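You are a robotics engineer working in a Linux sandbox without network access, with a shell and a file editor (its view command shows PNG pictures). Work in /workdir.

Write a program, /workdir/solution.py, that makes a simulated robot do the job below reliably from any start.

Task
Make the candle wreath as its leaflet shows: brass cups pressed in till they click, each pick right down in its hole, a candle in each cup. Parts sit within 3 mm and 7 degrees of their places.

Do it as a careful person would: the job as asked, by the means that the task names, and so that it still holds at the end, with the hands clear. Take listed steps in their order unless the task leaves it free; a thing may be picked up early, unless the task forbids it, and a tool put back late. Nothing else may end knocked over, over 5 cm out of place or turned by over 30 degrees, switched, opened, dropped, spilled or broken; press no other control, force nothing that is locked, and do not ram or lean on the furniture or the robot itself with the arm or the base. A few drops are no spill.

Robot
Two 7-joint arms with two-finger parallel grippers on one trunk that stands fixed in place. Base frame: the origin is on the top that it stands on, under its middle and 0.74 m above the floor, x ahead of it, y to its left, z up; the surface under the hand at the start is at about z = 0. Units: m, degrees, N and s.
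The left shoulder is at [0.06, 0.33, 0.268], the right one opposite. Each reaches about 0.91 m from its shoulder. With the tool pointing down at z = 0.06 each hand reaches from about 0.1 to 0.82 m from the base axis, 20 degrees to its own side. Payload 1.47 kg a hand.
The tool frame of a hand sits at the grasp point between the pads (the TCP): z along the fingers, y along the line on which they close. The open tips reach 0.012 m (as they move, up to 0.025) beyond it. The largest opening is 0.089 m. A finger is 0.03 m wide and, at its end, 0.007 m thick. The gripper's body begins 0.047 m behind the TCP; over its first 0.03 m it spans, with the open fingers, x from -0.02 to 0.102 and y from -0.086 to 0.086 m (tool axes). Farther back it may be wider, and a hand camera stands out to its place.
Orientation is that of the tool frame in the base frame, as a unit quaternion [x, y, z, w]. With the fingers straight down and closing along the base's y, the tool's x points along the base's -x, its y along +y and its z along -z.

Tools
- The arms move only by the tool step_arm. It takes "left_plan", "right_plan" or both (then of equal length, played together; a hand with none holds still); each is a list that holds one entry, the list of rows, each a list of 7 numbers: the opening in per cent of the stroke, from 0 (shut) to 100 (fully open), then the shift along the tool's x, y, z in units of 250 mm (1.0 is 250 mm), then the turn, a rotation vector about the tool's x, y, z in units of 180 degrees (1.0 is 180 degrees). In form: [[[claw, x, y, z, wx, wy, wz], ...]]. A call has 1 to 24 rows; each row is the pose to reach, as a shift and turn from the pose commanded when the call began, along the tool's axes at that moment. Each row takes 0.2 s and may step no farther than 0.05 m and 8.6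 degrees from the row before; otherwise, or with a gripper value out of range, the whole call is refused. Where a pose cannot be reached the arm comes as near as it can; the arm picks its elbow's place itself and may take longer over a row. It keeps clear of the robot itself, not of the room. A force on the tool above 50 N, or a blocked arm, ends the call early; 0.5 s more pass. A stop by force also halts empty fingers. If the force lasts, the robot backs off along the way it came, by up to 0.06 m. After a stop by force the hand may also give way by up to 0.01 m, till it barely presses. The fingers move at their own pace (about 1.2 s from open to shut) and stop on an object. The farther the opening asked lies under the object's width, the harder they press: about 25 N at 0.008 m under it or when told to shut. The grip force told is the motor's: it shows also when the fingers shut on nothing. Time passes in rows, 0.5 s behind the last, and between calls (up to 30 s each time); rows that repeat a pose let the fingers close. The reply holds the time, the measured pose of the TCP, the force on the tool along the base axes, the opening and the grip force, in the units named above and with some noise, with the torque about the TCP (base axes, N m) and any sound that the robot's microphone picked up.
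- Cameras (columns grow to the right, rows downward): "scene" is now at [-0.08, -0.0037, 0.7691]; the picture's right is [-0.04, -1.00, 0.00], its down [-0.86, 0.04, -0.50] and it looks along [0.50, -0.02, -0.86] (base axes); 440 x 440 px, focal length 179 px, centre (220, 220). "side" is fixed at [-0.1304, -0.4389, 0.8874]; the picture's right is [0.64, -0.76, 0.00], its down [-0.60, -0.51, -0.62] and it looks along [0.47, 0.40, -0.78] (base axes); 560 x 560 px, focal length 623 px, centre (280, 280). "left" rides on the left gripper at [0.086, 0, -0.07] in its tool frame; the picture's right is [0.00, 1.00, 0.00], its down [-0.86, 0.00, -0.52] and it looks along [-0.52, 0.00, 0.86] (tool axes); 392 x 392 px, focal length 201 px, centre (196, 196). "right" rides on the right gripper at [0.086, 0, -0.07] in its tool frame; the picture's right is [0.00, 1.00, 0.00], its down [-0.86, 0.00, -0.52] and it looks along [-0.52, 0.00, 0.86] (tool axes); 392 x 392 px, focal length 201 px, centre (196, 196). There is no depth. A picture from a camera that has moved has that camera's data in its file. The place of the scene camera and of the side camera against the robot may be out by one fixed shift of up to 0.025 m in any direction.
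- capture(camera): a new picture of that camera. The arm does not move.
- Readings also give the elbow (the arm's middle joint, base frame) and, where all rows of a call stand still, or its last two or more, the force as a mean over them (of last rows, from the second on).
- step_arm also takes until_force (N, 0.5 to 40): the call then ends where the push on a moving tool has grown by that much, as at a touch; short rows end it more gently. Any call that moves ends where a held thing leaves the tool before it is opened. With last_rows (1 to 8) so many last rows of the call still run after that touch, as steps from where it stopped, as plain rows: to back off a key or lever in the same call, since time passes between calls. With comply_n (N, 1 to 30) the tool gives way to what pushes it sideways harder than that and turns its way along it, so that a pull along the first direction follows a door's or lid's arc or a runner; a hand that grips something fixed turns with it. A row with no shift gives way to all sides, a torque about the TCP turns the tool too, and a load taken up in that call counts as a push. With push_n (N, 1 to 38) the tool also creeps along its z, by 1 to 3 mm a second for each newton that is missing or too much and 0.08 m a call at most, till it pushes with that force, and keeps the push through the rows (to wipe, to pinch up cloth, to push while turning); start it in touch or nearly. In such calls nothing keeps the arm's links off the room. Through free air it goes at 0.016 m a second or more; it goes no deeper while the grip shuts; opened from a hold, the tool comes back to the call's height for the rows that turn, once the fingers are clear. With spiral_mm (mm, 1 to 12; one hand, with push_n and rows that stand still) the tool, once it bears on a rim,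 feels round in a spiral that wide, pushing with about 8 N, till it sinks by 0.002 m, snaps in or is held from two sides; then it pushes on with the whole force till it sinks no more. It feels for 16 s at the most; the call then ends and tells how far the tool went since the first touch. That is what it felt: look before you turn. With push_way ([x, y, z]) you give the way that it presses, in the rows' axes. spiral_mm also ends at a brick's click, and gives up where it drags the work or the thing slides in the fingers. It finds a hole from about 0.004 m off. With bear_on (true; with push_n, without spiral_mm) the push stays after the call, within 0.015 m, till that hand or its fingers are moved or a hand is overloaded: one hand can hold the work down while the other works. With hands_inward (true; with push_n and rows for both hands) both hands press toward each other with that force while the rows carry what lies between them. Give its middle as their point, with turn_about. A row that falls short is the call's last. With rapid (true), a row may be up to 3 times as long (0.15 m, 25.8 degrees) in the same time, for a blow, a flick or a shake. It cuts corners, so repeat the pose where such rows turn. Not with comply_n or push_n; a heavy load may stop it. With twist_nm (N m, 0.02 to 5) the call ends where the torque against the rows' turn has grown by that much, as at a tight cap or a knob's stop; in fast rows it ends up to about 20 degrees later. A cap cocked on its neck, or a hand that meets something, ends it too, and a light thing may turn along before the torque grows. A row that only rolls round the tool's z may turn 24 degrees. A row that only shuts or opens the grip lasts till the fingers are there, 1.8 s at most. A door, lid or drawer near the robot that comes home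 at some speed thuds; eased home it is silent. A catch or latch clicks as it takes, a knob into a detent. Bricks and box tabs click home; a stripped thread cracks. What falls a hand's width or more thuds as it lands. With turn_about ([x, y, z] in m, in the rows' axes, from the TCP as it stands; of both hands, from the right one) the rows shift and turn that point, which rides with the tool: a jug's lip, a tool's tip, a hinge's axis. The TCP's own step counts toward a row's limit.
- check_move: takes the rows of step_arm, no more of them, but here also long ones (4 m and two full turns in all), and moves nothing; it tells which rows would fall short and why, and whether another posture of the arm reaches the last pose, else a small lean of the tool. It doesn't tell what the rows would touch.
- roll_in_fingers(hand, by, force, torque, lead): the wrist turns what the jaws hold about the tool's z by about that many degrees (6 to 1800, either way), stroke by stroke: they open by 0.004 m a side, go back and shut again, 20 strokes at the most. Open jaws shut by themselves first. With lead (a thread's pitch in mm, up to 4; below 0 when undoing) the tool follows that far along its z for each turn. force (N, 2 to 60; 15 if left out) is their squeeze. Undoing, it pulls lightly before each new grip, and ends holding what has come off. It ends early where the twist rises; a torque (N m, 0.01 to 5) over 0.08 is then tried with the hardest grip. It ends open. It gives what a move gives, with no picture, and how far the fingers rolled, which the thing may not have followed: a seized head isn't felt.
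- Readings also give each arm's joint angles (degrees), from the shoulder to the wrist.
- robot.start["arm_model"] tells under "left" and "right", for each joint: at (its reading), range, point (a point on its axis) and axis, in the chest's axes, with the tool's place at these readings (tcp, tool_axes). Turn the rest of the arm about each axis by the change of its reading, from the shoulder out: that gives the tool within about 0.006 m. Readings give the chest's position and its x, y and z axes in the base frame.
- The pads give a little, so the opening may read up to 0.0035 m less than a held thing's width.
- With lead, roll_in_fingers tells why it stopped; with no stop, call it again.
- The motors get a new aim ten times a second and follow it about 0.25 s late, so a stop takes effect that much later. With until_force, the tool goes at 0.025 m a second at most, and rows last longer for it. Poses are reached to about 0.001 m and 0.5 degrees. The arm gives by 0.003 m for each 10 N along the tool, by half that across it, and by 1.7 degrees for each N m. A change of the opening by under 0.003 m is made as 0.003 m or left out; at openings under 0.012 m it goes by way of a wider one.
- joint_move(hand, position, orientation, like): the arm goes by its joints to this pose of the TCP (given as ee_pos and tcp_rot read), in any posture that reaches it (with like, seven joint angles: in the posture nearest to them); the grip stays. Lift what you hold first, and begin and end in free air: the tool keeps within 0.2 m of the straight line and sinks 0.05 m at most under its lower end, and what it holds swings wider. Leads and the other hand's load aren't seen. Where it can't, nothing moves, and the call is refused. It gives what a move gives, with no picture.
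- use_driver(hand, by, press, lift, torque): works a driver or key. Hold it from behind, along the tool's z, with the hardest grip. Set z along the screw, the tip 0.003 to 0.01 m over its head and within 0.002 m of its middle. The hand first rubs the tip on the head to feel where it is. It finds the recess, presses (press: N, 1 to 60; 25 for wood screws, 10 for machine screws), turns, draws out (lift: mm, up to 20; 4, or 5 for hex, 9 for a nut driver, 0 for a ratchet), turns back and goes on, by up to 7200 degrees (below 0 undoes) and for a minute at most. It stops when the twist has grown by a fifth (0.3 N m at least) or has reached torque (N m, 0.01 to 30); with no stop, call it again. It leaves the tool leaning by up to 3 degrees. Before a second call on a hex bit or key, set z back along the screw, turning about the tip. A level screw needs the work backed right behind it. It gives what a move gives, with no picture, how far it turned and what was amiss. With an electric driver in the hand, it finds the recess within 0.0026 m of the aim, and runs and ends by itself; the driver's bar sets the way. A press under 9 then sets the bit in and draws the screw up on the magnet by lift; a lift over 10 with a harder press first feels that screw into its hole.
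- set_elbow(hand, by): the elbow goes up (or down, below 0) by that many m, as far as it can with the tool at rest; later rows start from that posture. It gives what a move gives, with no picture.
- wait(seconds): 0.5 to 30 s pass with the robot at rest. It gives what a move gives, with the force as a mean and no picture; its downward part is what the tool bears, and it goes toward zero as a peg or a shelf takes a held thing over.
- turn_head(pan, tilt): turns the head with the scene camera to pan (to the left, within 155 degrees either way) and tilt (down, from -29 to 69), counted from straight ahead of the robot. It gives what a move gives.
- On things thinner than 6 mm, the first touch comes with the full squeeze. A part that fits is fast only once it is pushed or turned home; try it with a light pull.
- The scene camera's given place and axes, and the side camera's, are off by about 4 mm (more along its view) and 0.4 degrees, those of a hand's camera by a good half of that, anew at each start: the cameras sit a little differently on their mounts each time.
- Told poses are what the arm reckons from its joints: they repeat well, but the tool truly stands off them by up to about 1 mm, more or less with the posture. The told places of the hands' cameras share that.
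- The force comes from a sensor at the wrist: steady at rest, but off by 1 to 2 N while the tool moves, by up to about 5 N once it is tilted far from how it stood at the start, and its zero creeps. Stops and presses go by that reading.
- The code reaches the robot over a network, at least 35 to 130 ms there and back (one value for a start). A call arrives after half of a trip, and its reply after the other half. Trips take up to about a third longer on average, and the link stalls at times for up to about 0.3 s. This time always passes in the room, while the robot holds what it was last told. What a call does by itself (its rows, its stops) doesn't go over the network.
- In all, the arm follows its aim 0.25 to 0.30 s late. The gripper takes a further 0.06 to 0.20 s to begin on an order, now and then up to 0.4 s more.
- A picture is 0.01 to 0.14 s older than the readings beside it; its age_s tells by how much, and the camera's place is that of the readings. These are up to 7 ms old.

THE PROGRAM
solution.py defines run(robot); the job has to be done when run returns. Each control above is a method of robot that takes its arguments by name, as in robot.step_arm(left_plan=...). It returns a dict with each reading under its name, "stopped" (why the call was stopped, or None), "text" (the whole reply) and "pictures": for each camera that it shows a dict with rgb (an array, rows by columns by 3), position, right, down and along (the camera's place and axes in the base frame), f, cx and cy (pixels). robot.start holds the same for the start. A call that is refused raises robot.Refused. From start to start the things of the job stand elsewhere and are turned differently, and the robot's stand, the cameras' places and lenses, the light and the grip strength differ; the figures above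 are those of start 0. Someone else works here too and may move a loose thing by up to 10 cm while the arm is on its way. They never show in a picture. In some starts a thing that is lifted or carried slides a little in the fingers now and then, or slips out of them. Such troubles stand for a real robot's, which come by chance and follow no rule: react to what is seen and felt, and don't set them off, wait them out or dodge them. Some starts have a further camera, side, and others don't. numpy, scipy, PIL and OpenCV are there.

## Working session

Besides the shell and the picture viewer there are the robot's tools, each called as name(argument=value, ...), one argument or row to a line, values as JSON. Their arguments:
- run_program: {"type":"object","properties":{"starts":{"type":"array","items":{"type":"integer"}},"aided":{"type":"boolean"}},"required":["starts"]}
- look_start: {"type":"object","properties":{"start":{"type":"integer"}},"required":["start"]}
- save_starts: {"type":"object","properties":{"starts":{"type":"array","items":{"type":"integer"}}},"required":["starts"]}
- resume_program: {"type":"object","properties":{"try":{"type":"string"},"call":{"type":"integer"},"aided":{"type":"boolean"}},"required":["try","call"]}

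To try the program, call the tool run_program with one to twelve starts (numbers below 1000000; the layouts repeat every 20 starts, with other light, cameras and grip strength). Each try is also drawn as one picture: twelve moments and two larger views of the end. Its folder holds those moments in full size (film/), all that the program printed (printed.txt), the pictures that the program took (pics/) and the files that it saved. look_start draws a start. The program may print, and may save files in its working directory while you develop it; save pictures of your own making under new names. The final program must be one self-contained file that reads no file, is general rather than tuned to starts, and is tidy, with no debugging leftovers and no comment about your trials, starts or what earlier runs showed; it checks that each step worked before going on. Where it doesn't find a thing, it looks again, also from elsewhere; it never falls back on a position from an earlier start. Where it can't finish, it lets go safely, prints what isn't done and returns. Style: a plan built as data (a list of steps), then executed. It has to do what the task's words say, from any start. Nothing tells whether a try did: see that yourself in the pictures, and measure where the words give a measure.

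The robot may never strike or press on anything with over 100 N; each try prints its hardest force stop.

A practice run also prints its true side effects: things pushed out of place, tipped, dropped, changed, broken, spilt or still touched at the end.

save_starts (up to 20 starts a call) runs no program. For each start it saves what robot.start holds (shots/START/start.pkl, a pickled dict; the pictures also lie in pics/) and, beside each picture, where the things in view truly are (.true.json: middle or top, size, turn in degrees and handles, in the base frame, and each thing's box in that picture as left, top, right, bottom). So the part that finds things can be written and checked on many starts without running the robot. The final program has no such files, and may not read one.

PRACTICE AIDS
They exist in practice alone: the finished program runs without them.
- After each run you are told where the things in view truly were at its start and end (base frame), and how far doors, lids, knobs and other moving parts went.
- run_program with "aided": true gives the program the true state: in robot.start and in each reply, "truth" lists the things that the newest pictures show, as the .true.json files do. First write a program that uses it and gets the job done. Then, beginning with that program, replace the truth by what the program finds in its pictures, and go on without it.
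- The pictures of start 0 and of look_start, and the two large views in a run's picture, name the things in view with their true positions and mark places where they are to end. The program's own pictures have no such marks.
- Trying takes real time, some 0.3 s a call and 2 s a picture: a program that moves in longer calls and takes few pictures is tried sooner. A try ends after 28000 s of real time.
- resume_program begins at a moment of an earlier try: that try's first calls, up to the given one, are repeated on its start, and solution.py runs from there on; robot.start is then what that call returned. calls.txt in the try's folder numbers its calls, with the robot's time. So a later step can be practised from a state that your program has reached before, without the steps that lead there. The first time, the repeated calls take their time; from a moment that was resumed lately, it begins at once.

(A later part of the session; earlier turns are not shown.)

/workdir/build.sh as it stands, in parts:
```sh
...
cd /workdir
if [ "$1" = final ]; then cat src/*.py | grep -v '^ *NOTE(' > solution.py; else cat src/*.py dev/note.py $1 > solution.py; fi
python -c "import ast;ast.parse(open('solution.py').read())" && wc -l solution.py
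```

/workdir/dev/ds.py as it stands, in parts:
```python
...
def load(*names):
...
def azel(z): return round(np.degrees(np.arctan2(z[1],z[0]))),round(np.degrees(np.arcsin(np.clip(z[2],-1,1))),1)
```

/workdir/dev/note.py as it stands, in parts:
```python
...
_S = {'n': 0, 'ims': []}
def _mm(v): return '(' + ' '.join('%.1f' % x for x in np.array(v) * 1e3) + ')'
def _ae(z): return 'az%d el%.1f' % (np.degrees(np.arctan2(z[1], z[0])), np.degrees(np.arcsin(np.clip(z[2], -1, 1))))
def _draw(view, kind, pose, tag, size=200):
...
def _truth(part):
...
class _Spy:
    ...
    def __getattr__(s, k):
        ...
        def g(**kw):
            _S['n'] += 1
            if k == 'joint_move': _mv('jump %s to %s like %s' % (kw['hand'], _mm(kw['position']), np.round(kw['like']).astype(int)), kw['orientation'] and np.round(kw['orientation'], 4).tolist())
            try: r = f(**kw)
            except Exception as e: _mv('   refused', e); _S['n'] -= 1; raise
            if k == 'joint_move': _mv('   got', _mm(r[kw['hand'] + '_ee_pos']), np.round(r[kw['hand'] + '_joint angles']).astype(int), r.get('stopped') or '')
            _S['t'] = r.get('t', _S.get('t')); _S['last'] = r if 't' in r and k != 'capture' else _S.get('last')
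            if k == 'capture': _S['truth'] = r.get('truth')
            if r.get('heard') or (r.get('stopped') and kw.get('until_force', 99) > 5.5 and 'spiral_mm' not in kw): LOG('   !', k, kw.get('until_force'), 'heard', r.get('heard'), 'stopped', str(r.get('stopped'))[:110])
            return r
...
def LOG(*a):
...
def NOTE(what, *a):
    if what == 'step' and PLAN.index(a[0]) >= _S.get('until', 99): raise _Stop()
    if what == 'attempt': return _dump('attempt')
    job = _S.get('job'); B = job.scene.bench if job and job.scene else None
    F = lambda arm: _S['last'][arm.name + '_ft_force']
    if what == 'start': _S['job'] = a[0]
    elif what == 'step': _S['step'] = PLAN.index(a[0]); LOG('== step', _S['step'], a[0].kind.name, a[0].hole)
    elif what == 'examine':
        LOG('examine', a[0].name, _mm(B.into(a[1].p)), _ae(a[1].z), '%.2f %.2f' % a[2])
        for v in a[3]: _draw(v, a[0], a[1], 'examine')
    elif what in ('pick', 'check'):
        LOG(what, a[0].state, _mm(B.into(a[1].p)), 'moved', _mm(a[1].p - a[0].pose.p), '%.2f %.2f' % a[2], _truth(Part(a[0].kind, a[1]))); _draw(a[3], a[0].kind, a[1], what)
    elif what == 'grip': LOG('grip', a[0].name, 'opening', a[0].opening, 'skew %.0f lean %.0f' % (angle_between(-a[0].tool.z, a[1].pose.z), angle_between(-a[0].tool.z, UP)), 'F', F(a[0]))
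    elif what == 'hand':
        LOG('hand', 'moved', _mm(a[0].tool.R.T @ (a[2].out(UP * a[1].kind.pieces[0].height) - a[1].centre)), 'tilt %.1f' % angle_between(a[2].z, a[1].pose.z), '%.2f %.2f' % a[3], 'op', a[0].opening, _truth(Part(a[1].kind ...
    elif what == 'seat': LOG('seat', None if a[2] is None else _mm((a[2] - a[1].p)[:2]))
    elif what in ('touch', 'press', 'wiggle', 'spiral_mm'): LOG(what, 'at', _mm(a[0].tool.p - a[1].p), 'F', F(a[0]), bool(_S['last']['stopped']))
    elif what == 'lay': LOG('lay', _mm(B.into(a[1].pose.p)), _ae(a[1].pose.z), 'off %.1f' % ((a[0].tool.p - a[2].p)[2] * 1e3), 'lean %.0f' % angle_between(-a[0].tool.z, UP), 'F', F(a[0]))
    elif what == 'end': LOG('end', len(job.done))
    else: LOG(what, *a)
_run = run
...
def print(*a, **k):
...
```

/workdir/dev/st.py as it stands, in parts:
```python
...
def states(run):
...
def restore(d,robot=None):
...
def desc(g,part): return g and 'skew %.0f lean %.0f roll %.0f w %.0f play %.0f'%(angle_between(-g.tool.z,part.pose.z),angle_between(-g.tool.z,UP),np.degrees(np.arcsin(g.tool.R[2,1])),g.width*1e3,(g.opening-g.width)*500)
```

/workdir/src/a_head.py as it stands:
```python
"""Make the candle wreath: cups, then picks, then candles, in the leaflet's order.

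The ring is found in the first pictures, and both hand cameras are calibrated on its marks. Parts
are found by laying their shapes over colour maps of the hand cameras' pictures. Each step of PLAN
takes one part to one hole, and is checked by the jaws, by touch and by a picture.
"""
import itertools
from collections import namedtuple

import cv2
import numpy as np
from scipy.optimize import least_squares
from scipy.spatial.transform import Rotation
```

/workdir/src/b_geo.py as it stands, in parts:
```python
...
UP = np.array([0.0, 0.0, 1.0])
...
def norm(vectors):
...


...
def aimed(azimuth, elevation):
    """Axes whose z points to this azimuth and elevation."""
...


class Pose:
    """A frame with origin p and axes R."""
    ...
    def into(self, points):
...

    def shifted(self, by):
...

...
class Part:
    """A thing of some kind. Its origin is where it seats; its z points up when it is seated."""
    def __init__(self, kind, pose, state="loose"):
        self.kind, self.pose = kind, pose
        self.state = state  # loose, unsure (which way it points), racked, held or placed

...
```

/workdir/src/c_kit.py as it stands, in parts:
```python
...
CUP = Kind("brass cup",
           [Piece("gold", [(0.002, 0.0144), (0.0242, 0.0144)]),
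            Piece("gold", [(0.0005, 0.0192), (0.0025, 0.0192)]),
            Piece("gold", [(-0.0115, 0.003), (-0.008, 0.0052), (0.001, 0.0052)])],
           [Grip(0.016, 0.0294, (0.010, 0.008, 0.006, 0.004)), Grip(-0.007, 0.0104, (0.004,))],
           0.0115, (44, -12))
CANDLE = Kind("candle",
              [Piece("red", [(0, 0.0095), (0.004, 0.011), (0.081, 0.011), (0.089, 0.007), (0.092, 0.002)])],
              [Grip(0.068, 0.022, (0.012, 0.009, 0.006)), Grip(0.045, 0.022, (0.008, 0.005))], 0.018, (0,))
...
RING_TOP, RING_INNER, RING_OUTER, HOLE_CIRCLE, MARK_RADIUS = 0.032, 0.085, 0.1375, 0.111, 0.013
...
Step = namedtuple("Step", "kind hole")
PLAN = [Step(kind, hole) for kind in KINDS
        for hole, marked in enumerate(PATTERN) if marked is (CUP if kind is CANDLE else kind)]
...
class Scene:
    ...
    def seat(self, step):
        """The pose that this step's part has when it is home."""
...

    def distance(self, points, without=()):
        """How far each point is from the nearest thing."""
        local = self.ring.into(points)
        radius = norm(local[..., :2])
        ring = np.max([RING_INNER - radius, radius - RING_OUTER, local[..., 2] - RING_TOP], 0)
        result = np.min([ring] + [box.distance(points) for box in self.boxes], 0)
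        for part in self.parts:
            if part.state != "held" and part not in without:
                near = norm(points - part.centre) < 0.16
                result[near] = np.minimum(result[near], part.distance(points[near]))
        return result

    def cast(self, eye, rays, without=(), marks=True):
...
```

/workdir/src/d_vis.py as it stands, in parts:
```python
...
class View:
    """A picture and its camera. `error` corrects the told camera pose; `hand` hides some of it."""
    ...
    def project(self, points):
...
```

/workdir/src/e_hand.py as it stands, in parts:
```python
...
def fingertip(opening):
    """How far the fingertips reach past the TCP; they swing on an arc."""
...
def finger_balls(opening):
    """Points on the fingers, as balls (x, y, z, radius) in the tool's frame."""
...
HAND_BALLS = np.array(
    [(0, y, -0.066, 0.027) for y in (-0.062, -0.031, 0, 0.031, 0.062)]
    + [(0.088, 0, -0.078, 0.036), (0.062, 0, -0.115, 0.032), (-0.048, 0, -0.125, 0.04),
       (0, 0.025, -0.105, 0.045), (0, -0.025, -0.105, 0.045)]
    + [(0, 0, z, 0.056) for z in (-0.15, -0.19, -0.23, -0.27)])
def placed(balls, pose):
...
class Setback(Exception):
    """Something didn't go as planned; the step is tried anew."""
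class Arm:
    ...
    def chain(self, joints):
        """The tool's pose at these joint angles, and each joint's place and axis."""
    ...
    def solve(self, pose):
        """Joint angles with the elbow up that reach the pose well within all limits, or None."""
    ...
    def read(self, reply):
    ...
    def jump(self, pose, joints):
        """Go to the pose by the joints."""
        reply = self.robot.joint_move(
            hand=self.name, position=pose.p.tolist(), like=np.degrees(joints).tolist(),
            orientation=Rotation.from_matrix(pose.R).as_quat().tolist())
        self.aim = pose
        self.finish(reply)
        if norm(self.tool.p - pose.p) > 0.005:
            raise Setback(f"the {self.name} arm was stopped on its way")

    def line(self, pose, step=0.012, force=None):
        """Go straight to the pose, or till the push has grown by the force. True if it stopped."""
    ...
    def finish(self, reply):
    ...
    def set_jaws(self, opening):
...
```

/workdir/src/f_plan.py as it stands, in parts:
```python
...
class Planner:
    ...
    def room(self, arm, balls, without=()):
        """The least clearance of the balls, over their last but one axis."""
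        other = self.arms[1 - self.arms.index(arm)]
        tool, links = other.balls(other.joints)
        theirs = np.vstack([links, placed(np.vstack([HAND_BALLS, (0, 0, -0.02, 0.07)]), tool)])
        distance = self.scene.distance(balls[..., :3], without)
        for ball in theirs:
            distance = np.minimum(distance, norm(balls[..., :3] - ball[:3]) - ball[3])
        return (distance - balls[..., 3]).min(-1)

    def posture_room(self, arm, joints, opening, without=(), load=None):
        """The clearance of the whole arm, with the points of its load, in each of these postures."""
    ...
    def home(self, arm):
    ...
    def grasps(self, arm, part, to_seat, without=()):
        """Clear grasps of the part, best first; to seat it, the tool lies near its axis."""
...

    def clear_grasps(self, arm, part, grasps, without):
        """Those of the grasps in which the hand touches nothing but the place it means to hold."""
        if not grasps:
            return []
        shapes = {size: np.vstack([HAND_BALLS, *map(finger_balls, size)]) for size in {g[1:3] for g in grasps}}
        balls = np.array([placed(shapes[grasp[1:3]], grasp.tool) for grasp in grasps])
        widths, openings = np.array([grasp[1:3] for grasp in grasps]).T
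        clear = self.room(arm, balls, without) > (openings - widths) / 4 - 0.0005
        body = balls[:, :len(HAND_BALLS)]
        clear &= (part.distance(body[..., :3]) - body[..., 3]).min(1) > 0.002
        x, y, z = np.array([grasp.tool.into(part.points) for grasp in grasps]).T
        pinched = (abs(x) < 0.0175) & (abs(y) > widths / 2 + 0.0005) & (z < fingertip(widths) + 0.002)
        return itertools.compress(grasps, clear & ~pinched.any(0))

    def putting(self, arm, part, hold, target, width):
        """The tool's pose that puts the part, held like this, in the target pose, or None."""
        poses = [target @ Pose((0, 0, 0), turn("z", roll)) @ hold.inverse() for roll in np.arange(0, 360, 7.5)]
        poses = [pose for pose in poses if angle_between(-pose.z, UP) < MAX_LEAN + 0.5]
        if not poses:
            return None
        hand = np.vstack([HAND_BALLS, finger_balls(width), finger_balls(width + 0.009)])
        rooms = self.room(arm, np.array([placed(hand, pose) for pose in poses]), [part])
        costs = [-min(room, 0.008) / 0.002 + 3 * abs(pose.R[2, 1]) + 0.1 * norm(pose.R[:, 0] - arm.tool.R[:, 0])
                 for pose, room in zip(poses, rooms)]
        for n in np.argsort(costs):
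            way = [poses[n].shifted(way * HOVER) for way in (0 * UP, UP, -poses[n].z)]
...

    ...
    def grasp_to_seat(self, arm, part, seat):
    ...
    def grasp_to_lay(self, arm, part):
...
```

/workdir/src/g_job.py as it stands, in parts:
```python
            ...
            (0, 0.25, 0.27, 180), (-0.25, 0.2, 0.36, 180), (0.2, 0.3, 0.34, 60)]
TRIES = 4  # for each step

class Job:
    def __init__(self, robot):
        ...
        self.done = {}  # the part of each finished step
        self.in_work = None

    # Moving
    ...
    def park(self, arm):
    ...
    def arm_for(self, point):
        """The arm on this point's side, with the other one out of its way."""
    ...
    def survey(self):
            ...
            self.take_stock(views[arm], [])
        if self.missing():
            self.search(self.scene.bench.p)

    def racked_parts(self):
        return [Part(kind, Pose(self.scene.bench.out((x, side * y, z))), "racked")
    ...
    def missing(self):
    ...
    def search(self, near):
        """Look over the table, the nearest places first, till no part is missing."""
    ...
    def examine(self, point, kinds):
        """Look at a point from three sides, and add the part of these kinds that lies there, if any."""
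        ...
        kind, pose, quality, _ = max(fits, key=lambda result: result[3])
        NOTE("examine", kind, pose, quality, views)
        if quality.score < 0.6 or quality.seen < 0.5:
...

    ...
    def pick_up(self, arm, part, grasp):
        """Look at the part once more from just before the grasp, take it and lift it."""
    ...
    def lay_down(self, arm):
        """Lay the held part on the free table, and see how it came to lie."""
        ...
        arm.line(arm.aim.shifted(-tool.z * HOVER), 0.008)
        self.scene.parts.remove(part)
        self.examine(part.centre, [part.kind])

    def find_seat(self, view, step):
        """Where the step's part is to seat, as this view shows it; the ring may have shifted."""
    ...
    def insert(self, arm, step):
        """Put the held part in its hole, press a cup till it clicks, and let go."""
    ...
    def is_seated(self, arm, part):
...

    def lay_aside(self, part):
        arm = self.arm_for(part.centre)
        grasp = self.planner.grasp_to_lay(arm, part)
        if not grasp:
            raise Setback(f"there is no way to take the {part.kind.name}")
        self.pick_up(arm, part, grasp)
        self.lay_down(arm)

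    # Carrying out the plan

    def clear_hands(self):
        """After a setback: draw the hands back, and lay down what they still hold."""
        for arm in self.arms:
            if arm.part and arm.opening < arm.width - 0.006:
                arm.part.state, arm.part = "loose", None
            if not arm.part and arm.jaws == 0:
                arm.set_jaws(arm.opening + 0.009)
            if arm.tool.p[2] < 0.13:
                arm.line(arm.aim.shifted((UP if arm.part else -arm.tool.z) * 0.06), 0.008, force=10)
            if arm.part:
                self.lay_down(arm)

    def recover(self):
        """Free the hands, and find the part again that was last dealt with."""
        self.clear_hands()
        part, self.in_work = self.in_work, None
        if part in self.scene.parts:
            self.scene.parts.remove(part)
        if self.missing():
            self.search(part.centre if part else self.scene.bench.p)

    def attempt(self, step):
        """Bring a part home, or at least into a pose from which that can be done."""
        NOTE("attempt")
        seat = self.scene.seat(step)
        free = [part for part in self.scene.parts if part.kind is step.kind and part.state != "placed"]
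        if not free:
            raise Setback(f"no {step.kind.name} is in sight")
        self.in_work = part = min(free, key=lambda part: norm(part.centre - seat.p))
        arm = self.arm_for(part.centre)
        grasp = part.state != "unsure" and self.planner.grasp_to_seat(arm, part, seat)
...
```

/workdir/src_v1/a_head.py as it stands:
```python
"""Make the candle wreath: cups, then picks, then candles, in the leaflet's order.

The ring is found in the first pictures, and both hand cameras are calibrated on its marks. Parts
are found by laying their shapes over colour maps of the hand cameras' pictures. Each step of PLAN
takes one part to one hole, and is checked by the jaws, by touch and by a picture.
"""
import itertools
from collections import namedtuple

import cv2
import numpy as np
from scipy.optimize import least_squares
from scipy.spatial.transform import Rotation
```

```bash
cd /workdir; cat > dev/t21.py <<'EOF'
from st import *
job=restore(states('011_start21')[0]); a=job.arms[1]; P=job.planner; B=job.scene.bench; print(B.p)
for q in ([-25,1,-6,140,27,64,-113],[-25,-5,-6,136,24,74,-109],[-24,2,-6,130,20,80,-120],[-17,36,0,99,-5,101,-151]):
    q=np.radians(q); tl,links=a.balls(q); print('tool',B.into(tl.p)*1e3,azel(-tl.z),'room',P.posture_room(a,[q],0.03)*1e3)
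    balls=np.vstack([links,placed(HAND_BALLS,tl)]); print((B.into(balls[:,:3])[:,1]-balls[:,3])*1e3)
q0=np.radians([-23,-25,-1,162,12,47,57]); q1=np.radians([-17,36,0,99,-5,101,-151])
for q in np.linspace(q0,q1,6): print(np.degrees(q).round(),P.posture_room(a,[q],0.03)*1e3)
EOF
python dev/t21.py; sed -n '/^\[137/,/^\[154/p' runs/011_start21/moves.txt | cut -c1-250
```

```text
[0.38 0.03 0.  ]
tool [  -6.28 -453.6    99.75] (-81, np.float64(57.7)) room [-16.84]
[-447.33 -514.29 -621.56 -580.55 -554.54 -528.54 -502.53 -494.19 -504.78 -515.37 -525.96 -536.54 -462.2  -497.92 -596.81 -562.45 -545.37 -588.62 -609.69 -630.77 -651.84]
tool [  -5.25 -449.75  157.32] (-78, np.float64(57.1)) room [-14.22]
[-434.39 -501.27 -624.01 -578.39 -547.76 -517.14 -486.51 -492.54 -502.18 -511.82 -521.46 -531.09 -457.85 -494.   -594.   -558.32 -542.77 -585.46 -606.71 -627.97 -649.22]
tool [  -9.98 -453.28  148.01] (-64, np.float64(53.6)) room [-18.46]
[-449.32 -515.48 -634.08 -589.21 -559.35 -529.48 -499.61 -511.84 -513.68 -515.53 -517.37 -519.21 -456.72 -494.4  -600.52 -555.84 -552.87 -589.38 -610.74 -632.1  -653.46]
tool [   9.1  -488.74   86.59] (-11, np.float64(33.8)) room [35.55]
[-495.43 -547.76 -599.45 -567.94 -551.43 -534.92 -518.41 -573.51 -549.88 -526.25 -502.62 -478.99 -481.95 -500.15 -578.76 -531.4  -569.51 -568.63 -575.   -581.37 -587.74]
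[-23. -25.  -1. 162.  12.  47.  57.] [44.57]
[-22. -13.  -1. 149.   9.  58.  15.] [56.84]
[-21.  -1.  -1. 137.   5.  69. -26.] [57.56]
[-19.  12.  -0. 124.   2.  79. -68.] [48.17]
[ -18.   24.   -0.  112.   -2.   90. -109.] [39.52]
[ -17.   36.    0.   99.   -5.  101. -151.] [35.55]
[137 282] jump right to (319.0 -415.4 105.3) like [-24 -25   0 162  12  47  56] [0.7127, -0.6965, -0.0594, -0.0581]
[137 282]    got (318.6 -415.6 105.8) [-23 -25  -1 162  12  47  57] 
[144 296] jump right to (390.0 -452.8 87.7) like [ -17   36    0   99   -5  101 -151] [0.3329, 0.8189, -0.0843, -0.4598]
[144 296]    got (368.5 -416.2 97.3) [ -25    1   -6  140   27   64 -113] stopped (right hand): the force on the tool passed its limit at 50 N (the readings are from after the stop); the commanded pose is now the measured one
[146 304] jump right to (390.0 -452.8 87.7) like [ -17   36    0   99   -5  101 -151] [0.3329, 0.8189, -0.0843, -0.4598]
[146 304]    got (368.6 -415.9 156.3) [ -25   -5   -6  136   24   74 -109] stopped (right hand): the arm was blocked; the commanded pose is now the measured one
[147 307] jump right to (390.0 -452.8 87.7) like [ -17   36    0   99   -5  101 -151] [0.3329, 0.8189, -0.0843, -0.4598]
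[147 307]    got (371.1 -414.9 146.5) [ -24    2   -6  130   20   80 -120] stopped (right hand): the force on the tool passed its limit at 50 N (the readings are from after the stop); the commanded pose is now the measured one
[148 310] jump right to (390.0 -452.8 87.7) like [ -17   36    0   99   -5  101 -151] [0.3329, 0.8189, -0.0843, -0.4598]
[148 310]    got (389.7 -453.3 88.1) [ -18   36    2   99   -5  101 -151] 
[154 325] jump right to (377.4 -450.7 101.5) like [ -21  -13    0  153    0   39 -129] [0.5878, 0.809, 0.0, 0.0]
```

```bash
cd /workdir; cat > dev/t21.py <<'EOF'
from st import *
job=restore(states('011_start21')[0]); a=job.arms[1]
T=[a.chain(np.radians(q))[0] for q in ([-23,-25,-1,162,12,47,57],[-25,1,-6,140,27,64,-113],[-17,36,0,99,-5,101,-151],[-24,2,-6,130,20,80,-120])]
for i,j in ((0,1),(0,2),(1,2),(1,3)):
    v=Rotation.from_matrix(T[j].R@T[i].R.T).as_rotvec(); print(i,j,v/norm(v),np.degrees(norm(v)))
EOF
python dev/t21.py; grep -h -B1 "left the tool" runs/0*/moves.txt | cut -c1-200
```

```text
0 1 [ 0.08 -0.34  0.94] 153.88026223021436
0 2 [-0.44  0.35 -0.83] 144.84842339359824
1 2 [0.26 0.23 0.94] 74.08804618733575
1 3 [0.23 0.08 0.97] 16.702846337608268
```

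```bash
cd /workdir; grep -E "examine|stem|lay |wiggle|spiral|PRINT|grip.*lean [2-9][0-9]" runs/008_start38/log.txt | cut -c1-150; echo; grep -hE "wiggle|spiral" -B1 runs/008_start2?/log.txt | grep -v "^--" | grep -v "!" | cut -c1-100; python - <<'EOF'
import cv2,numpy as np
im=cv2.imread('/workdir/runs/008_start38/fits0.png'); cv2.imwrite('/workdir/v/a.png',im[:400])
EOF
```

```text
[36 66] examine brass cup (20.6 -417.4 12.1) az-82 el90.0 0.95 0.98
[43 79] examine brass cup (-41.1 406.3 12.9) az52 el88.4 0.96 0.98
[49 88] examine boxwood pick (-116.3 160.5 19.2) az-78 el16.8 0.94 0.97
[49 88] stem Match(score=np.float64(0.0), seen=np.float64(0.005099405564235775))
[77 144] wiggle at (1.0 -0.9 2.7) F [-1.1, -0.7, 6.7] False
[93 177] wiggle at (0.7 0.7 0.6) F [-2.8, -3.6, 7.0] False
[109 210] wiggle at (1.9 0.7 4.0) F [1.1, -0.3, 6.2] False
[125 245] lay (-0.1 460.9 10.7) az89 el19.9 off 2.8 lean 10 F [0.5, 0.0, 0.5]
[134 260] examine boxwood pick (-1.8 462.1 8.4) az90 el17.7 0.94 0.95
[134 260] stem Match(score=np.float64(0.8885806931567425), seen=np.float64(0.954939678946426))
[184 361] grip left opening 0.0355 skew 18 lean 54 F [0.0, -0.2, -0.1]

[118 220] touch at (0.4 1.1 11.3) F [0.3, -0.1, 0.0] True
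[119 223] wiggle at (0.3 1.4 3.0) F [0.0, 0.4, 5.2] False
```

View /workdir/v/a.png

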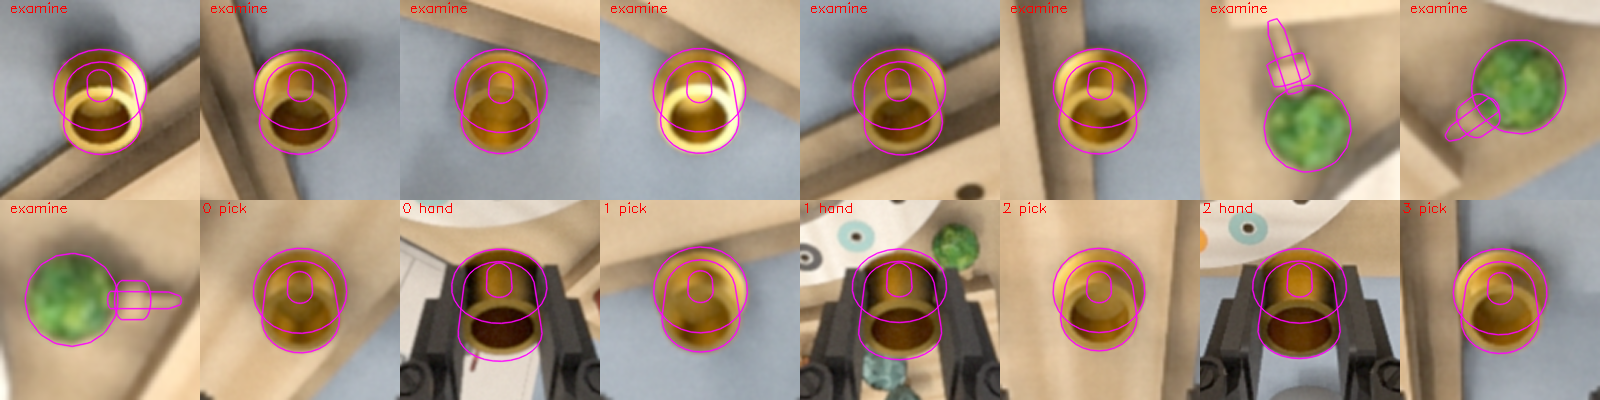

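```bash
cd /workdir; ls runs/008_start38/pics | grep png | sed -n '20,30p' | tr '\n' ' '; cat > dev/t22.py <<'EOF'
from st import *
import json
def pic(run,name):
    j=json.load(open(f'runs/{run}/pics/{name}.json')); j['rgb']=cv2.imread(f'runs/{run}/pics/{name}.png')[...,::-1].copy(); return j
if __name__=='__main__':
    c=np.array([0.38-0.110,0.085+0.131,0.028]); ims=[]
    names=sorted(f.split('/')[-1][:-4] for f in glob.glob('runs/008_start38/pics/*_left.png'))
    for n in names[10:13]:
        j=pic('008_start38',n); print(n,j.keys()); v=View(j); m=v.project(c); half=48
        im=cv2.getRectSubPix(j['rgb'],(2*half+1,)*2,tuple(map(float,m))).astype(np.float32)
        a=cv2.resize(im,(400,400),interpolation=cv2.INTER_CUBIC); ims.append(np.clip(a,0,255).astype(np.uint8))
        g=np.log(cv2.GaussianBlur(im,(0,0),0.8)[...,0]+5); g=g-cv2.GaussianBlur(g,(0,0),5)
        ims.append(cv2.cvtColor(cv2.resize(np.clip(128+g*900,0,255).astype(np.uint8),(400,400),interpolation=cv2.INTER_CUBIC),cv2.COLOR_GRAY2RGB))
    cv2.imwrite('v/a.png',np.vstack([np.hstack(ims[0::2]),np.hstack(ims[1::2])])[...,::-1])
EOF
python dev/t22.py
```

```text
049_left.png 051_left.png 054_left.png 056_left.png 059_left.png 061_left.png 065_left.png 073_left.png 084_left.png 093_left.png 105_right.png 056_left dict_keys(['position', 'right', 'down', 'along', 'f', 'cx', 'cy', 'age_s', 'rgb'])
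059_left dict_keys(['position', 'right', 'down', 'along', 'f', 'cx', 'cy', 'age_s', 'rgb'])
061_left dict_keys(['position', 'right', 'down', 'along', 'f', 'cx', 'cy', 'age_s', 'rgb'])
```

View /workdir/v/a.png

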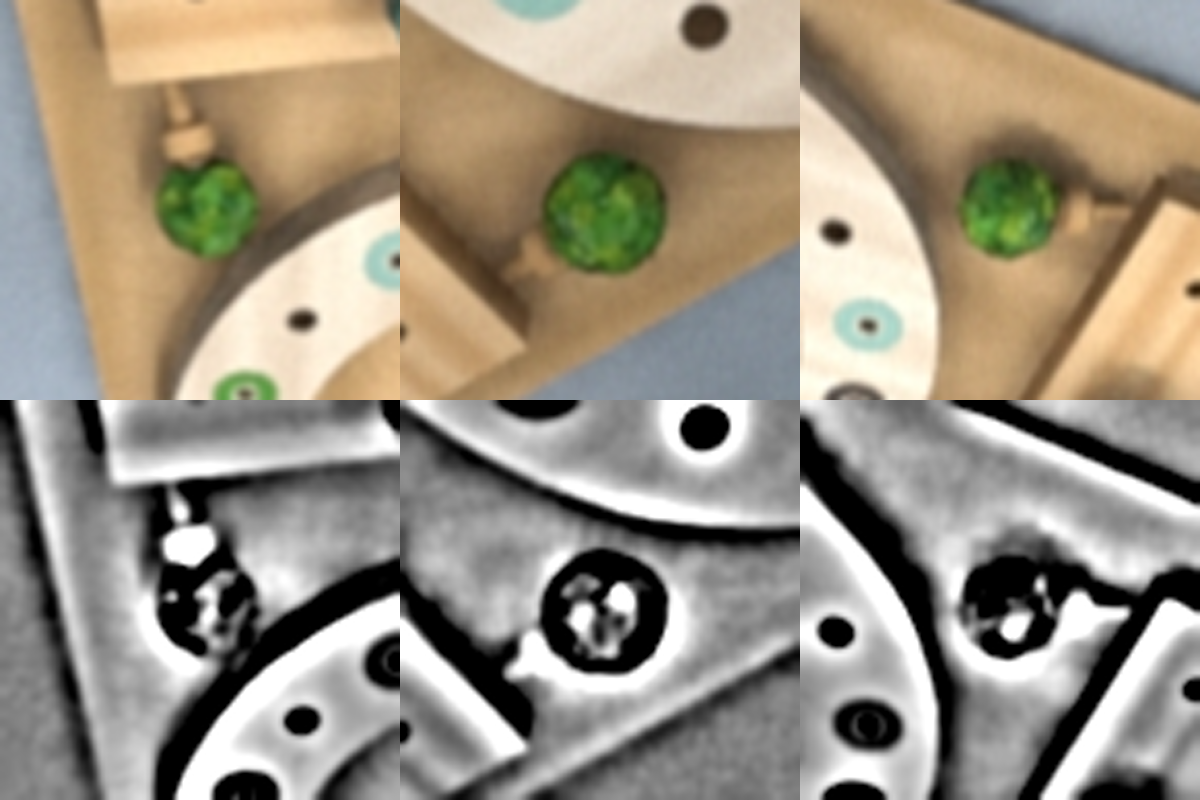

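```bash
cd /workdir; cat > dev/t23.py <<'EOF'
from st import *
job=restore(states('011_start23')[0]); sc=job.scene; P=job.planner; B=sc.bench
for a in job.arms: a.tool=a.aim=P.home(a); a.joints=a.solve(a.tool)
part=Part(CUP,B@Pose(np.array((-23.4,-253,38.4))/1e3,aimed(162,44))); sc.parts.append(part); a=job.arms[1]
t=time.time(); G_=list(itertools.islice(P.grasps(a,part,False),10)); print([desc(g,part) for g in G_],time.time()-t)
near=sorted([p for p in sc.parts if p is not part],key=lambda p:norm(p.centre-part.centre))[:4]
for o in near:
    t=time.time(); g=next(P.grasps(a,part,False,[o]),None); print(o.kind.name,B.into(o.centre)*1e3,desc(g,part),round(time.time()-t,1))
EOF
python dev/t23.py; python - <<'EOF'
import cv2,numpy as np,glob
fs=sorted(glob.glob('/workdir/runs/008_start23/pics/*_right.png')); print([f[-13:-10] for f in fs][:30])
EOF
```

```text
[] 20.572795391082764
eucalyptus pick [ -35. -280.   59.] None 19.0
eucalyptus pick [ -35. -210.   59.] None 16.9
pompom pick [  35. -280.   59.] None 17.7
sunflower pick [  35.  -210.    59.5] None 17.8
['000', '016', '019', '021', '023', '033', '036', '040', '042', '045', '047', '050', '052', '156', '176', '178', '181', '183', '185', '187', '190', '192', '194', '196', '198', '201', '203', '205', '224', '226']
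```

```bash
cd /workdir; df -h . | tail -1; python - <<'EOF'
def sub(f,a,b,n=1):
    s=open(f).read(); assert s.count(a)>=1,(f,a); open(f,'w').write(s.replace(a,b,n))
sub('src/e_hand.py','''        """Go to the pose by the joints."""
        reply = self.robot.joint_move(
            hand=self.name, position=pose.p.tolist(), like=np.degrees(joints).tolist(),
            orientation=Rotation.from_matrix(pose.R).as_quat().tolist())
        self.aim = pose
        self.finish(reply)
        if norm(self.tool.p - pose.p) > 0.005:
            raise Setback(f"the {self.name} arm was stopped on its way")
''','''        """Go to the pose by the joints, in hops that are short enough to be taken directly."""
        hops = np.linspace(self.joints, joints, 2 + int(np.abs(joints - self.joints).max() / 2.1))
        for stop, like in [*((self.chain(hop)[0], hop) for hop in hops[1:-1]), (pose, joints)]:
            reply = self.robot.joint_move(
                hand=self.name, position=stop.p.tolist(), like=np.degrees(like).tolist(),
                orientation=Rotation.from_matrix(stop.R).as_quat().tolist())
            self.aim = stop
            if self.finish(reply) or norm(self.tool.p - stop.p) > 0.005:
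                raise Setback(f"the {self.name} arm was stopped on its way")
''')
sub('src/c_kit.py','''        """How far each point is from the nearest thing."""
        local = self.ring.into(points)
        radius = norm(local[..., :2])
        ring = np.max([RING_INNER - radius, radius - RING_OUTER, local[..., 2] - RING_TOP], 0)
        result = np.min([ring] + [box.distance(points) for box in self.boxes], 0)
        for part in self.parts:
            if part.state != "held" and part not in without:
                near = norm(points - part.centre) < 0.16
                result[near] = np.minimum(result[near], part.distance(points[near]))
        return result
''','''        """How far each ball (x, y, z, radius) is from the nearest thing, as far as that matters."""
        points, local = balls[..., :3], self.ring.into(balls[..., :3])
        radius = norm(local[..., :2])
        result = np.max([RING_INNER - radius, radius - RING_OUTER, local[..., 2] - RING_TOP], 0)
        middle = points.reshape(-1, 3).mean(0)
        reach = (norm(points - middle) + balls[..., 3]).max() + 0.03
        for box in self.boxes:
            if box.distance(middle) < reach:
                result = np.minimum(result, box.distance(points))
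        for part in self.parts:
            if part.state != "held" and part not in without and part.distance(middle) < reach:
                near = norm(points - part.centre) < balls[..., 3] + 0.075
                result[near] = np.minimum(result[near], part.distance(points[near]))
        return result - balls[..., 3]
''')
sub('src/c_kit.py','def distance(self, points, without=()):','def clearance(self, balls, without=()):')
sub('src/f_plan.py','''        distance = self.scene.distance(balls[..., :3], without)
        for ball in theirs:
            distance = np.minimum(distance, norm(balls[..., :3] - ball[:3]) - ball[3])
        return (distance - balls[..., 3]).min(-1)
''','''        gaps = self.scene.clearance(balls, without)
        large = balls[..., 3] > 0
        apart = norm(balls[large][:, None, :3] - theirs[:, :3]) - theirs[:, 3] - balls[large][:, 3:]
        gaps[large] = np.minimum(gaps[large], apart.min(-1))
        return gaps.min(-1)
''')
sub('src/f_plan.py',open('src/f_plan.py').read().split('    def clear_grasps')[1].split('    def putting')[0],'''(self, arm, part, grasps, without):
        """Those of the grasps in which the hand touches nothing but the place it means to hold."""
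        points, fingers = part.points, {}
        for size in {grasp[1:3] for grasp in grasps}:
            fingers[size] = np.vstack([finger_balls(opening) for opening in size])

        def pinches(grasp):
            x, y, z = grasp.tool.into(points).T
            return np.any((abs(x) < 0.0175) & (abs(y) > grasp.width / 2 + 0.0005) & (z < fingertip(grasp.width) + 0.002))

        grasps = [grasp for grasp in grasps if not pinches(grasp)]
        if not grasps:
            return []
        gaps = self.scene.clearance(np.array([placed(fingers[g[1:3]], g.tool) for g in grasps]), without).min(-1)
        grasps = [grasp for grasp, gap in zip(grasps, gaps) if gap > (grasp.opening - grasp.width) / 4 - 0.0005]
        if not grasps:
            return []
        body = np.array([placed(HAND_BALLS, grasp.tool) for grasp in grasps])
        gaps = np.minimum(self.room(arm, body, without), (part.distance(body[..., :3]) - body[..., 3]).min(-1))
        return itertools.compress(grasps, gaps > 0.002)

''')
EOF
python dev/t23.py
```

```text
/dev/vda        252G  2.0G   80G   3% /
[] 3.4519453048706055
eucalyptus pick [ -35. -280.   59.] None 3.0
eucalyptus pick [ -35. -210.   59.] None 2.9
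pompom pick [  35. -280.   59.] None 3.3
sunflower pick [  35.  -210.    59.5] None 3.2
```

```bash
cd /workdir; python - <<'EOF'
def sub(f,a,b,n=1):
    s=open(f).read(); assert s.count(a)>=1,(f,a); open(f,'w').write(s.replace(a,b,n))
s=open('src/g_job.py').read()
s=s[:s.index('    def lay_aside(self, part):')]+'''    def lay_aside(self, part):
        """Lay the part on the free table; where it is hemmed in, lay a neighbour there instead."""
        movable = [other for other in self.scene.parts if other.kind is not CUP or other.state != "placed"]
        gaps = {other: other.distance(part.centre) for other in movable if other is not part}
        for other in [part, *sorted((other for other in gaps if gaps[other] < 0.06), key=gaps.get)]:
            arm = self.arm_for(other.centre)
            grasp = self.planner.grasp_to_lay(arm, other)
            if grasp:
                self.done = {step: seated for step, seated in self.done.items() if seated is not other}
                self.in_work = other
                self.pick_up(arm, other, grasp)
                laid = self.lay_down(arm)
                self.in_work = other if not laid else None if other is part else part
                return
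        self.stuck.append(part.centre)
        raise Setback(f"there is no way to take the {part.kind.name}")

    # Carrying out the plan

    def clear_hands(self):
        """After a setback: draw the hands back, and lay down what they still hold."""
        for arm in self.arms:
            if arm.part and arm.opening < arm.width - 0.006:
                arm.part.state, arm.part = "fallen", None
            if not arm.part and arm.jaws == 0:
                arm.set_jaws(arm.opening + 0.009)
            if arm.tool.p[2] < 0.13:
                arm.line(arm.aim.shifted((UP if arm.part else -arm.tool.z) * 0.06), 0.008, force=10)
            if arm.part:
                self.lay_down(arm)

    def recover(self):
        """Free the hands, and find the part again that was last dealt with."""
        self.clear_hands()
        part = self.in_work
        if part in self.scene.parts:
            self.scene.parts.remove(part)
            if part.state != "fallen":
                self.examine(part.centre, [part.kind])
        self.search(part.centre)
        self.in_work = None

    def next_part(self, step):
        """Any part that has strayed onto the board, and else the nearest one for this step."""
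        def is_stuck(part):
            return any(norm(part.centre - point) < 0.01 for point in self.stuck)

        for part in self.scene.parts:
            on_board = np.all(np.abs(self.scene.bench.into(part.centre)[:2]) < (0.165, 0.39))
            if on_board and part.state in ("loose", "unsure") and not is_stuck(part):
                return part
        free = [part for part in self.scene.parts if part.kind is step.kind and part.state != "placed"]
        return min(free, key=lambda part: is_stuck(part) + norm(part.centre - self.scene.seat(step).p), default=None)

    def attempt(self, step):
        """Bring a part home, or else into a pose from which that can be done."""
        if self.in_work:
            self.recover()
        if not self.next_part(step):
            self.search(self.scene.bench.p)
        NOTE("attempt")
        self.in_work = part = self.next_part(step)
        if not part:
            raise Setback(f"no {step.kind.name} is in sight")
        arm = self.arm_for(part.centre)
        ready = part.kind is step.kind and part.state != "unsure"
        grasp = ready and self.planner.grasp_to_seat(arm, part, self.scene.seat(step))
        if not grasp:
            return self.lay_aside(part)
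        self.pick_up(arm, part, grasp)
        self.insert(arm, step)
        if not self.is_seated(arm, part):
            raise Setback(f"the {part.kind.name} doesn't sit right")
        part.state, self.done[step], self.in_work = "placed", part, None

    def execute(self, plan):
        """Work at the first open step of the plan, till none is left that can be done."""
        tries = Counter()
        while steps := [step for step in plan if step not in self.done and tries[step] < TRIES
                        and (step.kind is not CANDLE or Step(CUP, step.hole) in self.done)]:
            tries[steps[0]] += 1
            NOTE("step", steps[0])
            try:
                self.attempt(steps[0])
            except (Setback, self.robot.Refused) as trouble:
                print(f"Hole {steps[0].hole}: {trouble}.")

    def stand_clear(self):
        """Leave both hands empty and out of the way, as far as that can be done."""
        for action in [self.clear_hands] * 2 + [lambda arm=arm: self.park(arm) for arm in self.arms]:
            try:
                action()
            except (Setback, self.robot.Refused) as trouble:
                print(f"While standing clear: {trouble}.")


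def run(robot):
    job = Job(robot)
    NOTE("start", job)
    try:
        job.survey()
    except (Setback, robot.Refused) as trouble:
        print(f"Nothing is done: {trouble}.")
        return
    job.execute(PLAN)
    job.stand_clear()
    for step in PLAN:
        if step not in job.done:
            print(f"Not done: the {step.kind.name} at hole {step.hole}.")
    NOTE("end")
'''
open('src/g_job.py','w').write(s)
sub('src/g_job.py','''        self.scene.parts.remove(part)
        self.examine(part.centre, [part.kind])

    def find_seat''','''        self.scene.parts.remove(part)
        return self.examine(part.centre, [part.kind])

    def find_seat''')
sub('src/g_job.py','''        self.in_work = None
''','''        self.in_work = None  # the part that is being dealt with, till that has gone well
        self.stuck = []  # where parts lie that can't be taken
''')
sub('src/g_job.py','TRIES = 4','TRIES = 10')
sub('src/g_job.py','''        if self.missing():
            self.search(self.scene.bench.p)

    def racked''','''        self.search(self.scene.bench.p)

    def racked''')
sub('src/a_head.py','import namedtuple','import Counter, namedtuple')
sub('src/b_geo.py','racked, held or placed','racked, held, fallen or placed')
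sub('dev/note.py',"""        for v in a[3]: _draw(v, a[0], a[1], 'examine')
""","""        for v in a[3]: _draw(v, a[0], a[1], 'examine')
        if _S.get('keep'):
            import pickle
            pz = lambda p: (p.p, p.R)
            with open('exam.pkl', 'ab') as f: pickle.dump(dict(call=_S['n'], kind=a[0].name, pose=pz(a[1]), q=tuple(a[2]), point=a[4], truth=_S.get('truths', [])[-3:], bench=pz(B), ring=pz(job.scene.ring),
                parts=[(p.kind.name, pz(p.pose), p.state) for p in job.scene.parts], views=[dict(rgb=v.rgb.round().astype(np.uint8), told=pz(v.told), camera=pz(v.camera), focal=v.focal, middle=v.middle, white=v.white, hand=[(pz(b.pose), b.half) for b in v.hand]) for v in a[3]]), f)
""")
sub('dev/note.py',"""LOG('examine', a[0].name, _mm(B.into(a[1].p)), _ae(a[1].z), '%.2f %.2f' % a[2])""","""LOG('examine', a[0].name, _mm(B.into(a[1].p)), _ae(a[1].z), '%.2f %.2f' % a[2], _truth(Part(a[0], a[1])))""")
sub('dev/note.py',"""_S['truth'] = r.get('truth')""","""_S['truth'] = r.get('truth'); _S.setdefault('truths', []).append(r.get('truth'))""")
sub('dev/note.py',"""    else: LOG(what, *a)""","""    elif what == 'stem': LOG('stem %.2f %.2f' % a[0])
    else: LOG(what, *a)""")
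sub('src/g_job.py','NOTE("examine", kind, pose, quality, views)','NOTE("examine", kind, pose, quality, views, point)')
EOF
cat > dev/ex7.py <<'EOF'
# harness: let parts fall at random places of their way
_S['keep']=True; _S['drops']={}
_travel=Job.travel
def _drop(self,arm,goal):
    rng=_S.setdefault('rng',np.random.default_rng(int(self.robot.start['left_ee_pos'][0]*1e4+self.robot.start['right_ee_pos'][1]*1e6)%2**31+SEED))
    part=arm.part; key=_S.get('step')
    if part and key not in _S['drops'] and norm((goal.p-arm.tool.p)[:2])>0.06:
        _S['drops'][key]=rng.random()<PDROP[part.kind.name.split()[0]]
        if _S['drops'][key]:
            route=self.planner.route(arm,goal); qs=[arm.joints]+[q for _,q in route]
            n=int(np.argmax([norm(b-a) for a,b in zip(qs,qs[1:])]))
            for pose,q in route[:n]: arm.jump(pose,q)
            f=np.clip(rng.uniform(-0.1,1.1),0,1); q=qs[n]+f*(qs[n+1]-qs[n]); arm.jump(arm.chain(q)[0],q)
            LOG('DROP',part.kind.name,'f %.2f'%f,_mm(self.scene.bench.into(part.centre)))
            arm.part=None; part.state='fallen'; arm.set_jaws(arm.width+0.008); arm.set_jaws(0)
            raise Setback('dropped on purpose')
    _travel(self,arm,goal)
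Job.travel=_drop
SEED=0; PDROP=dict(brass=0.6,boxwood=0.4,eucalyptus=0.3,sunflower=0.6,pompom=0.5,candle=0.6); TRIES=6
EOF
./build.sh dev/ex7.py
```

```text
1425 solution.py
```

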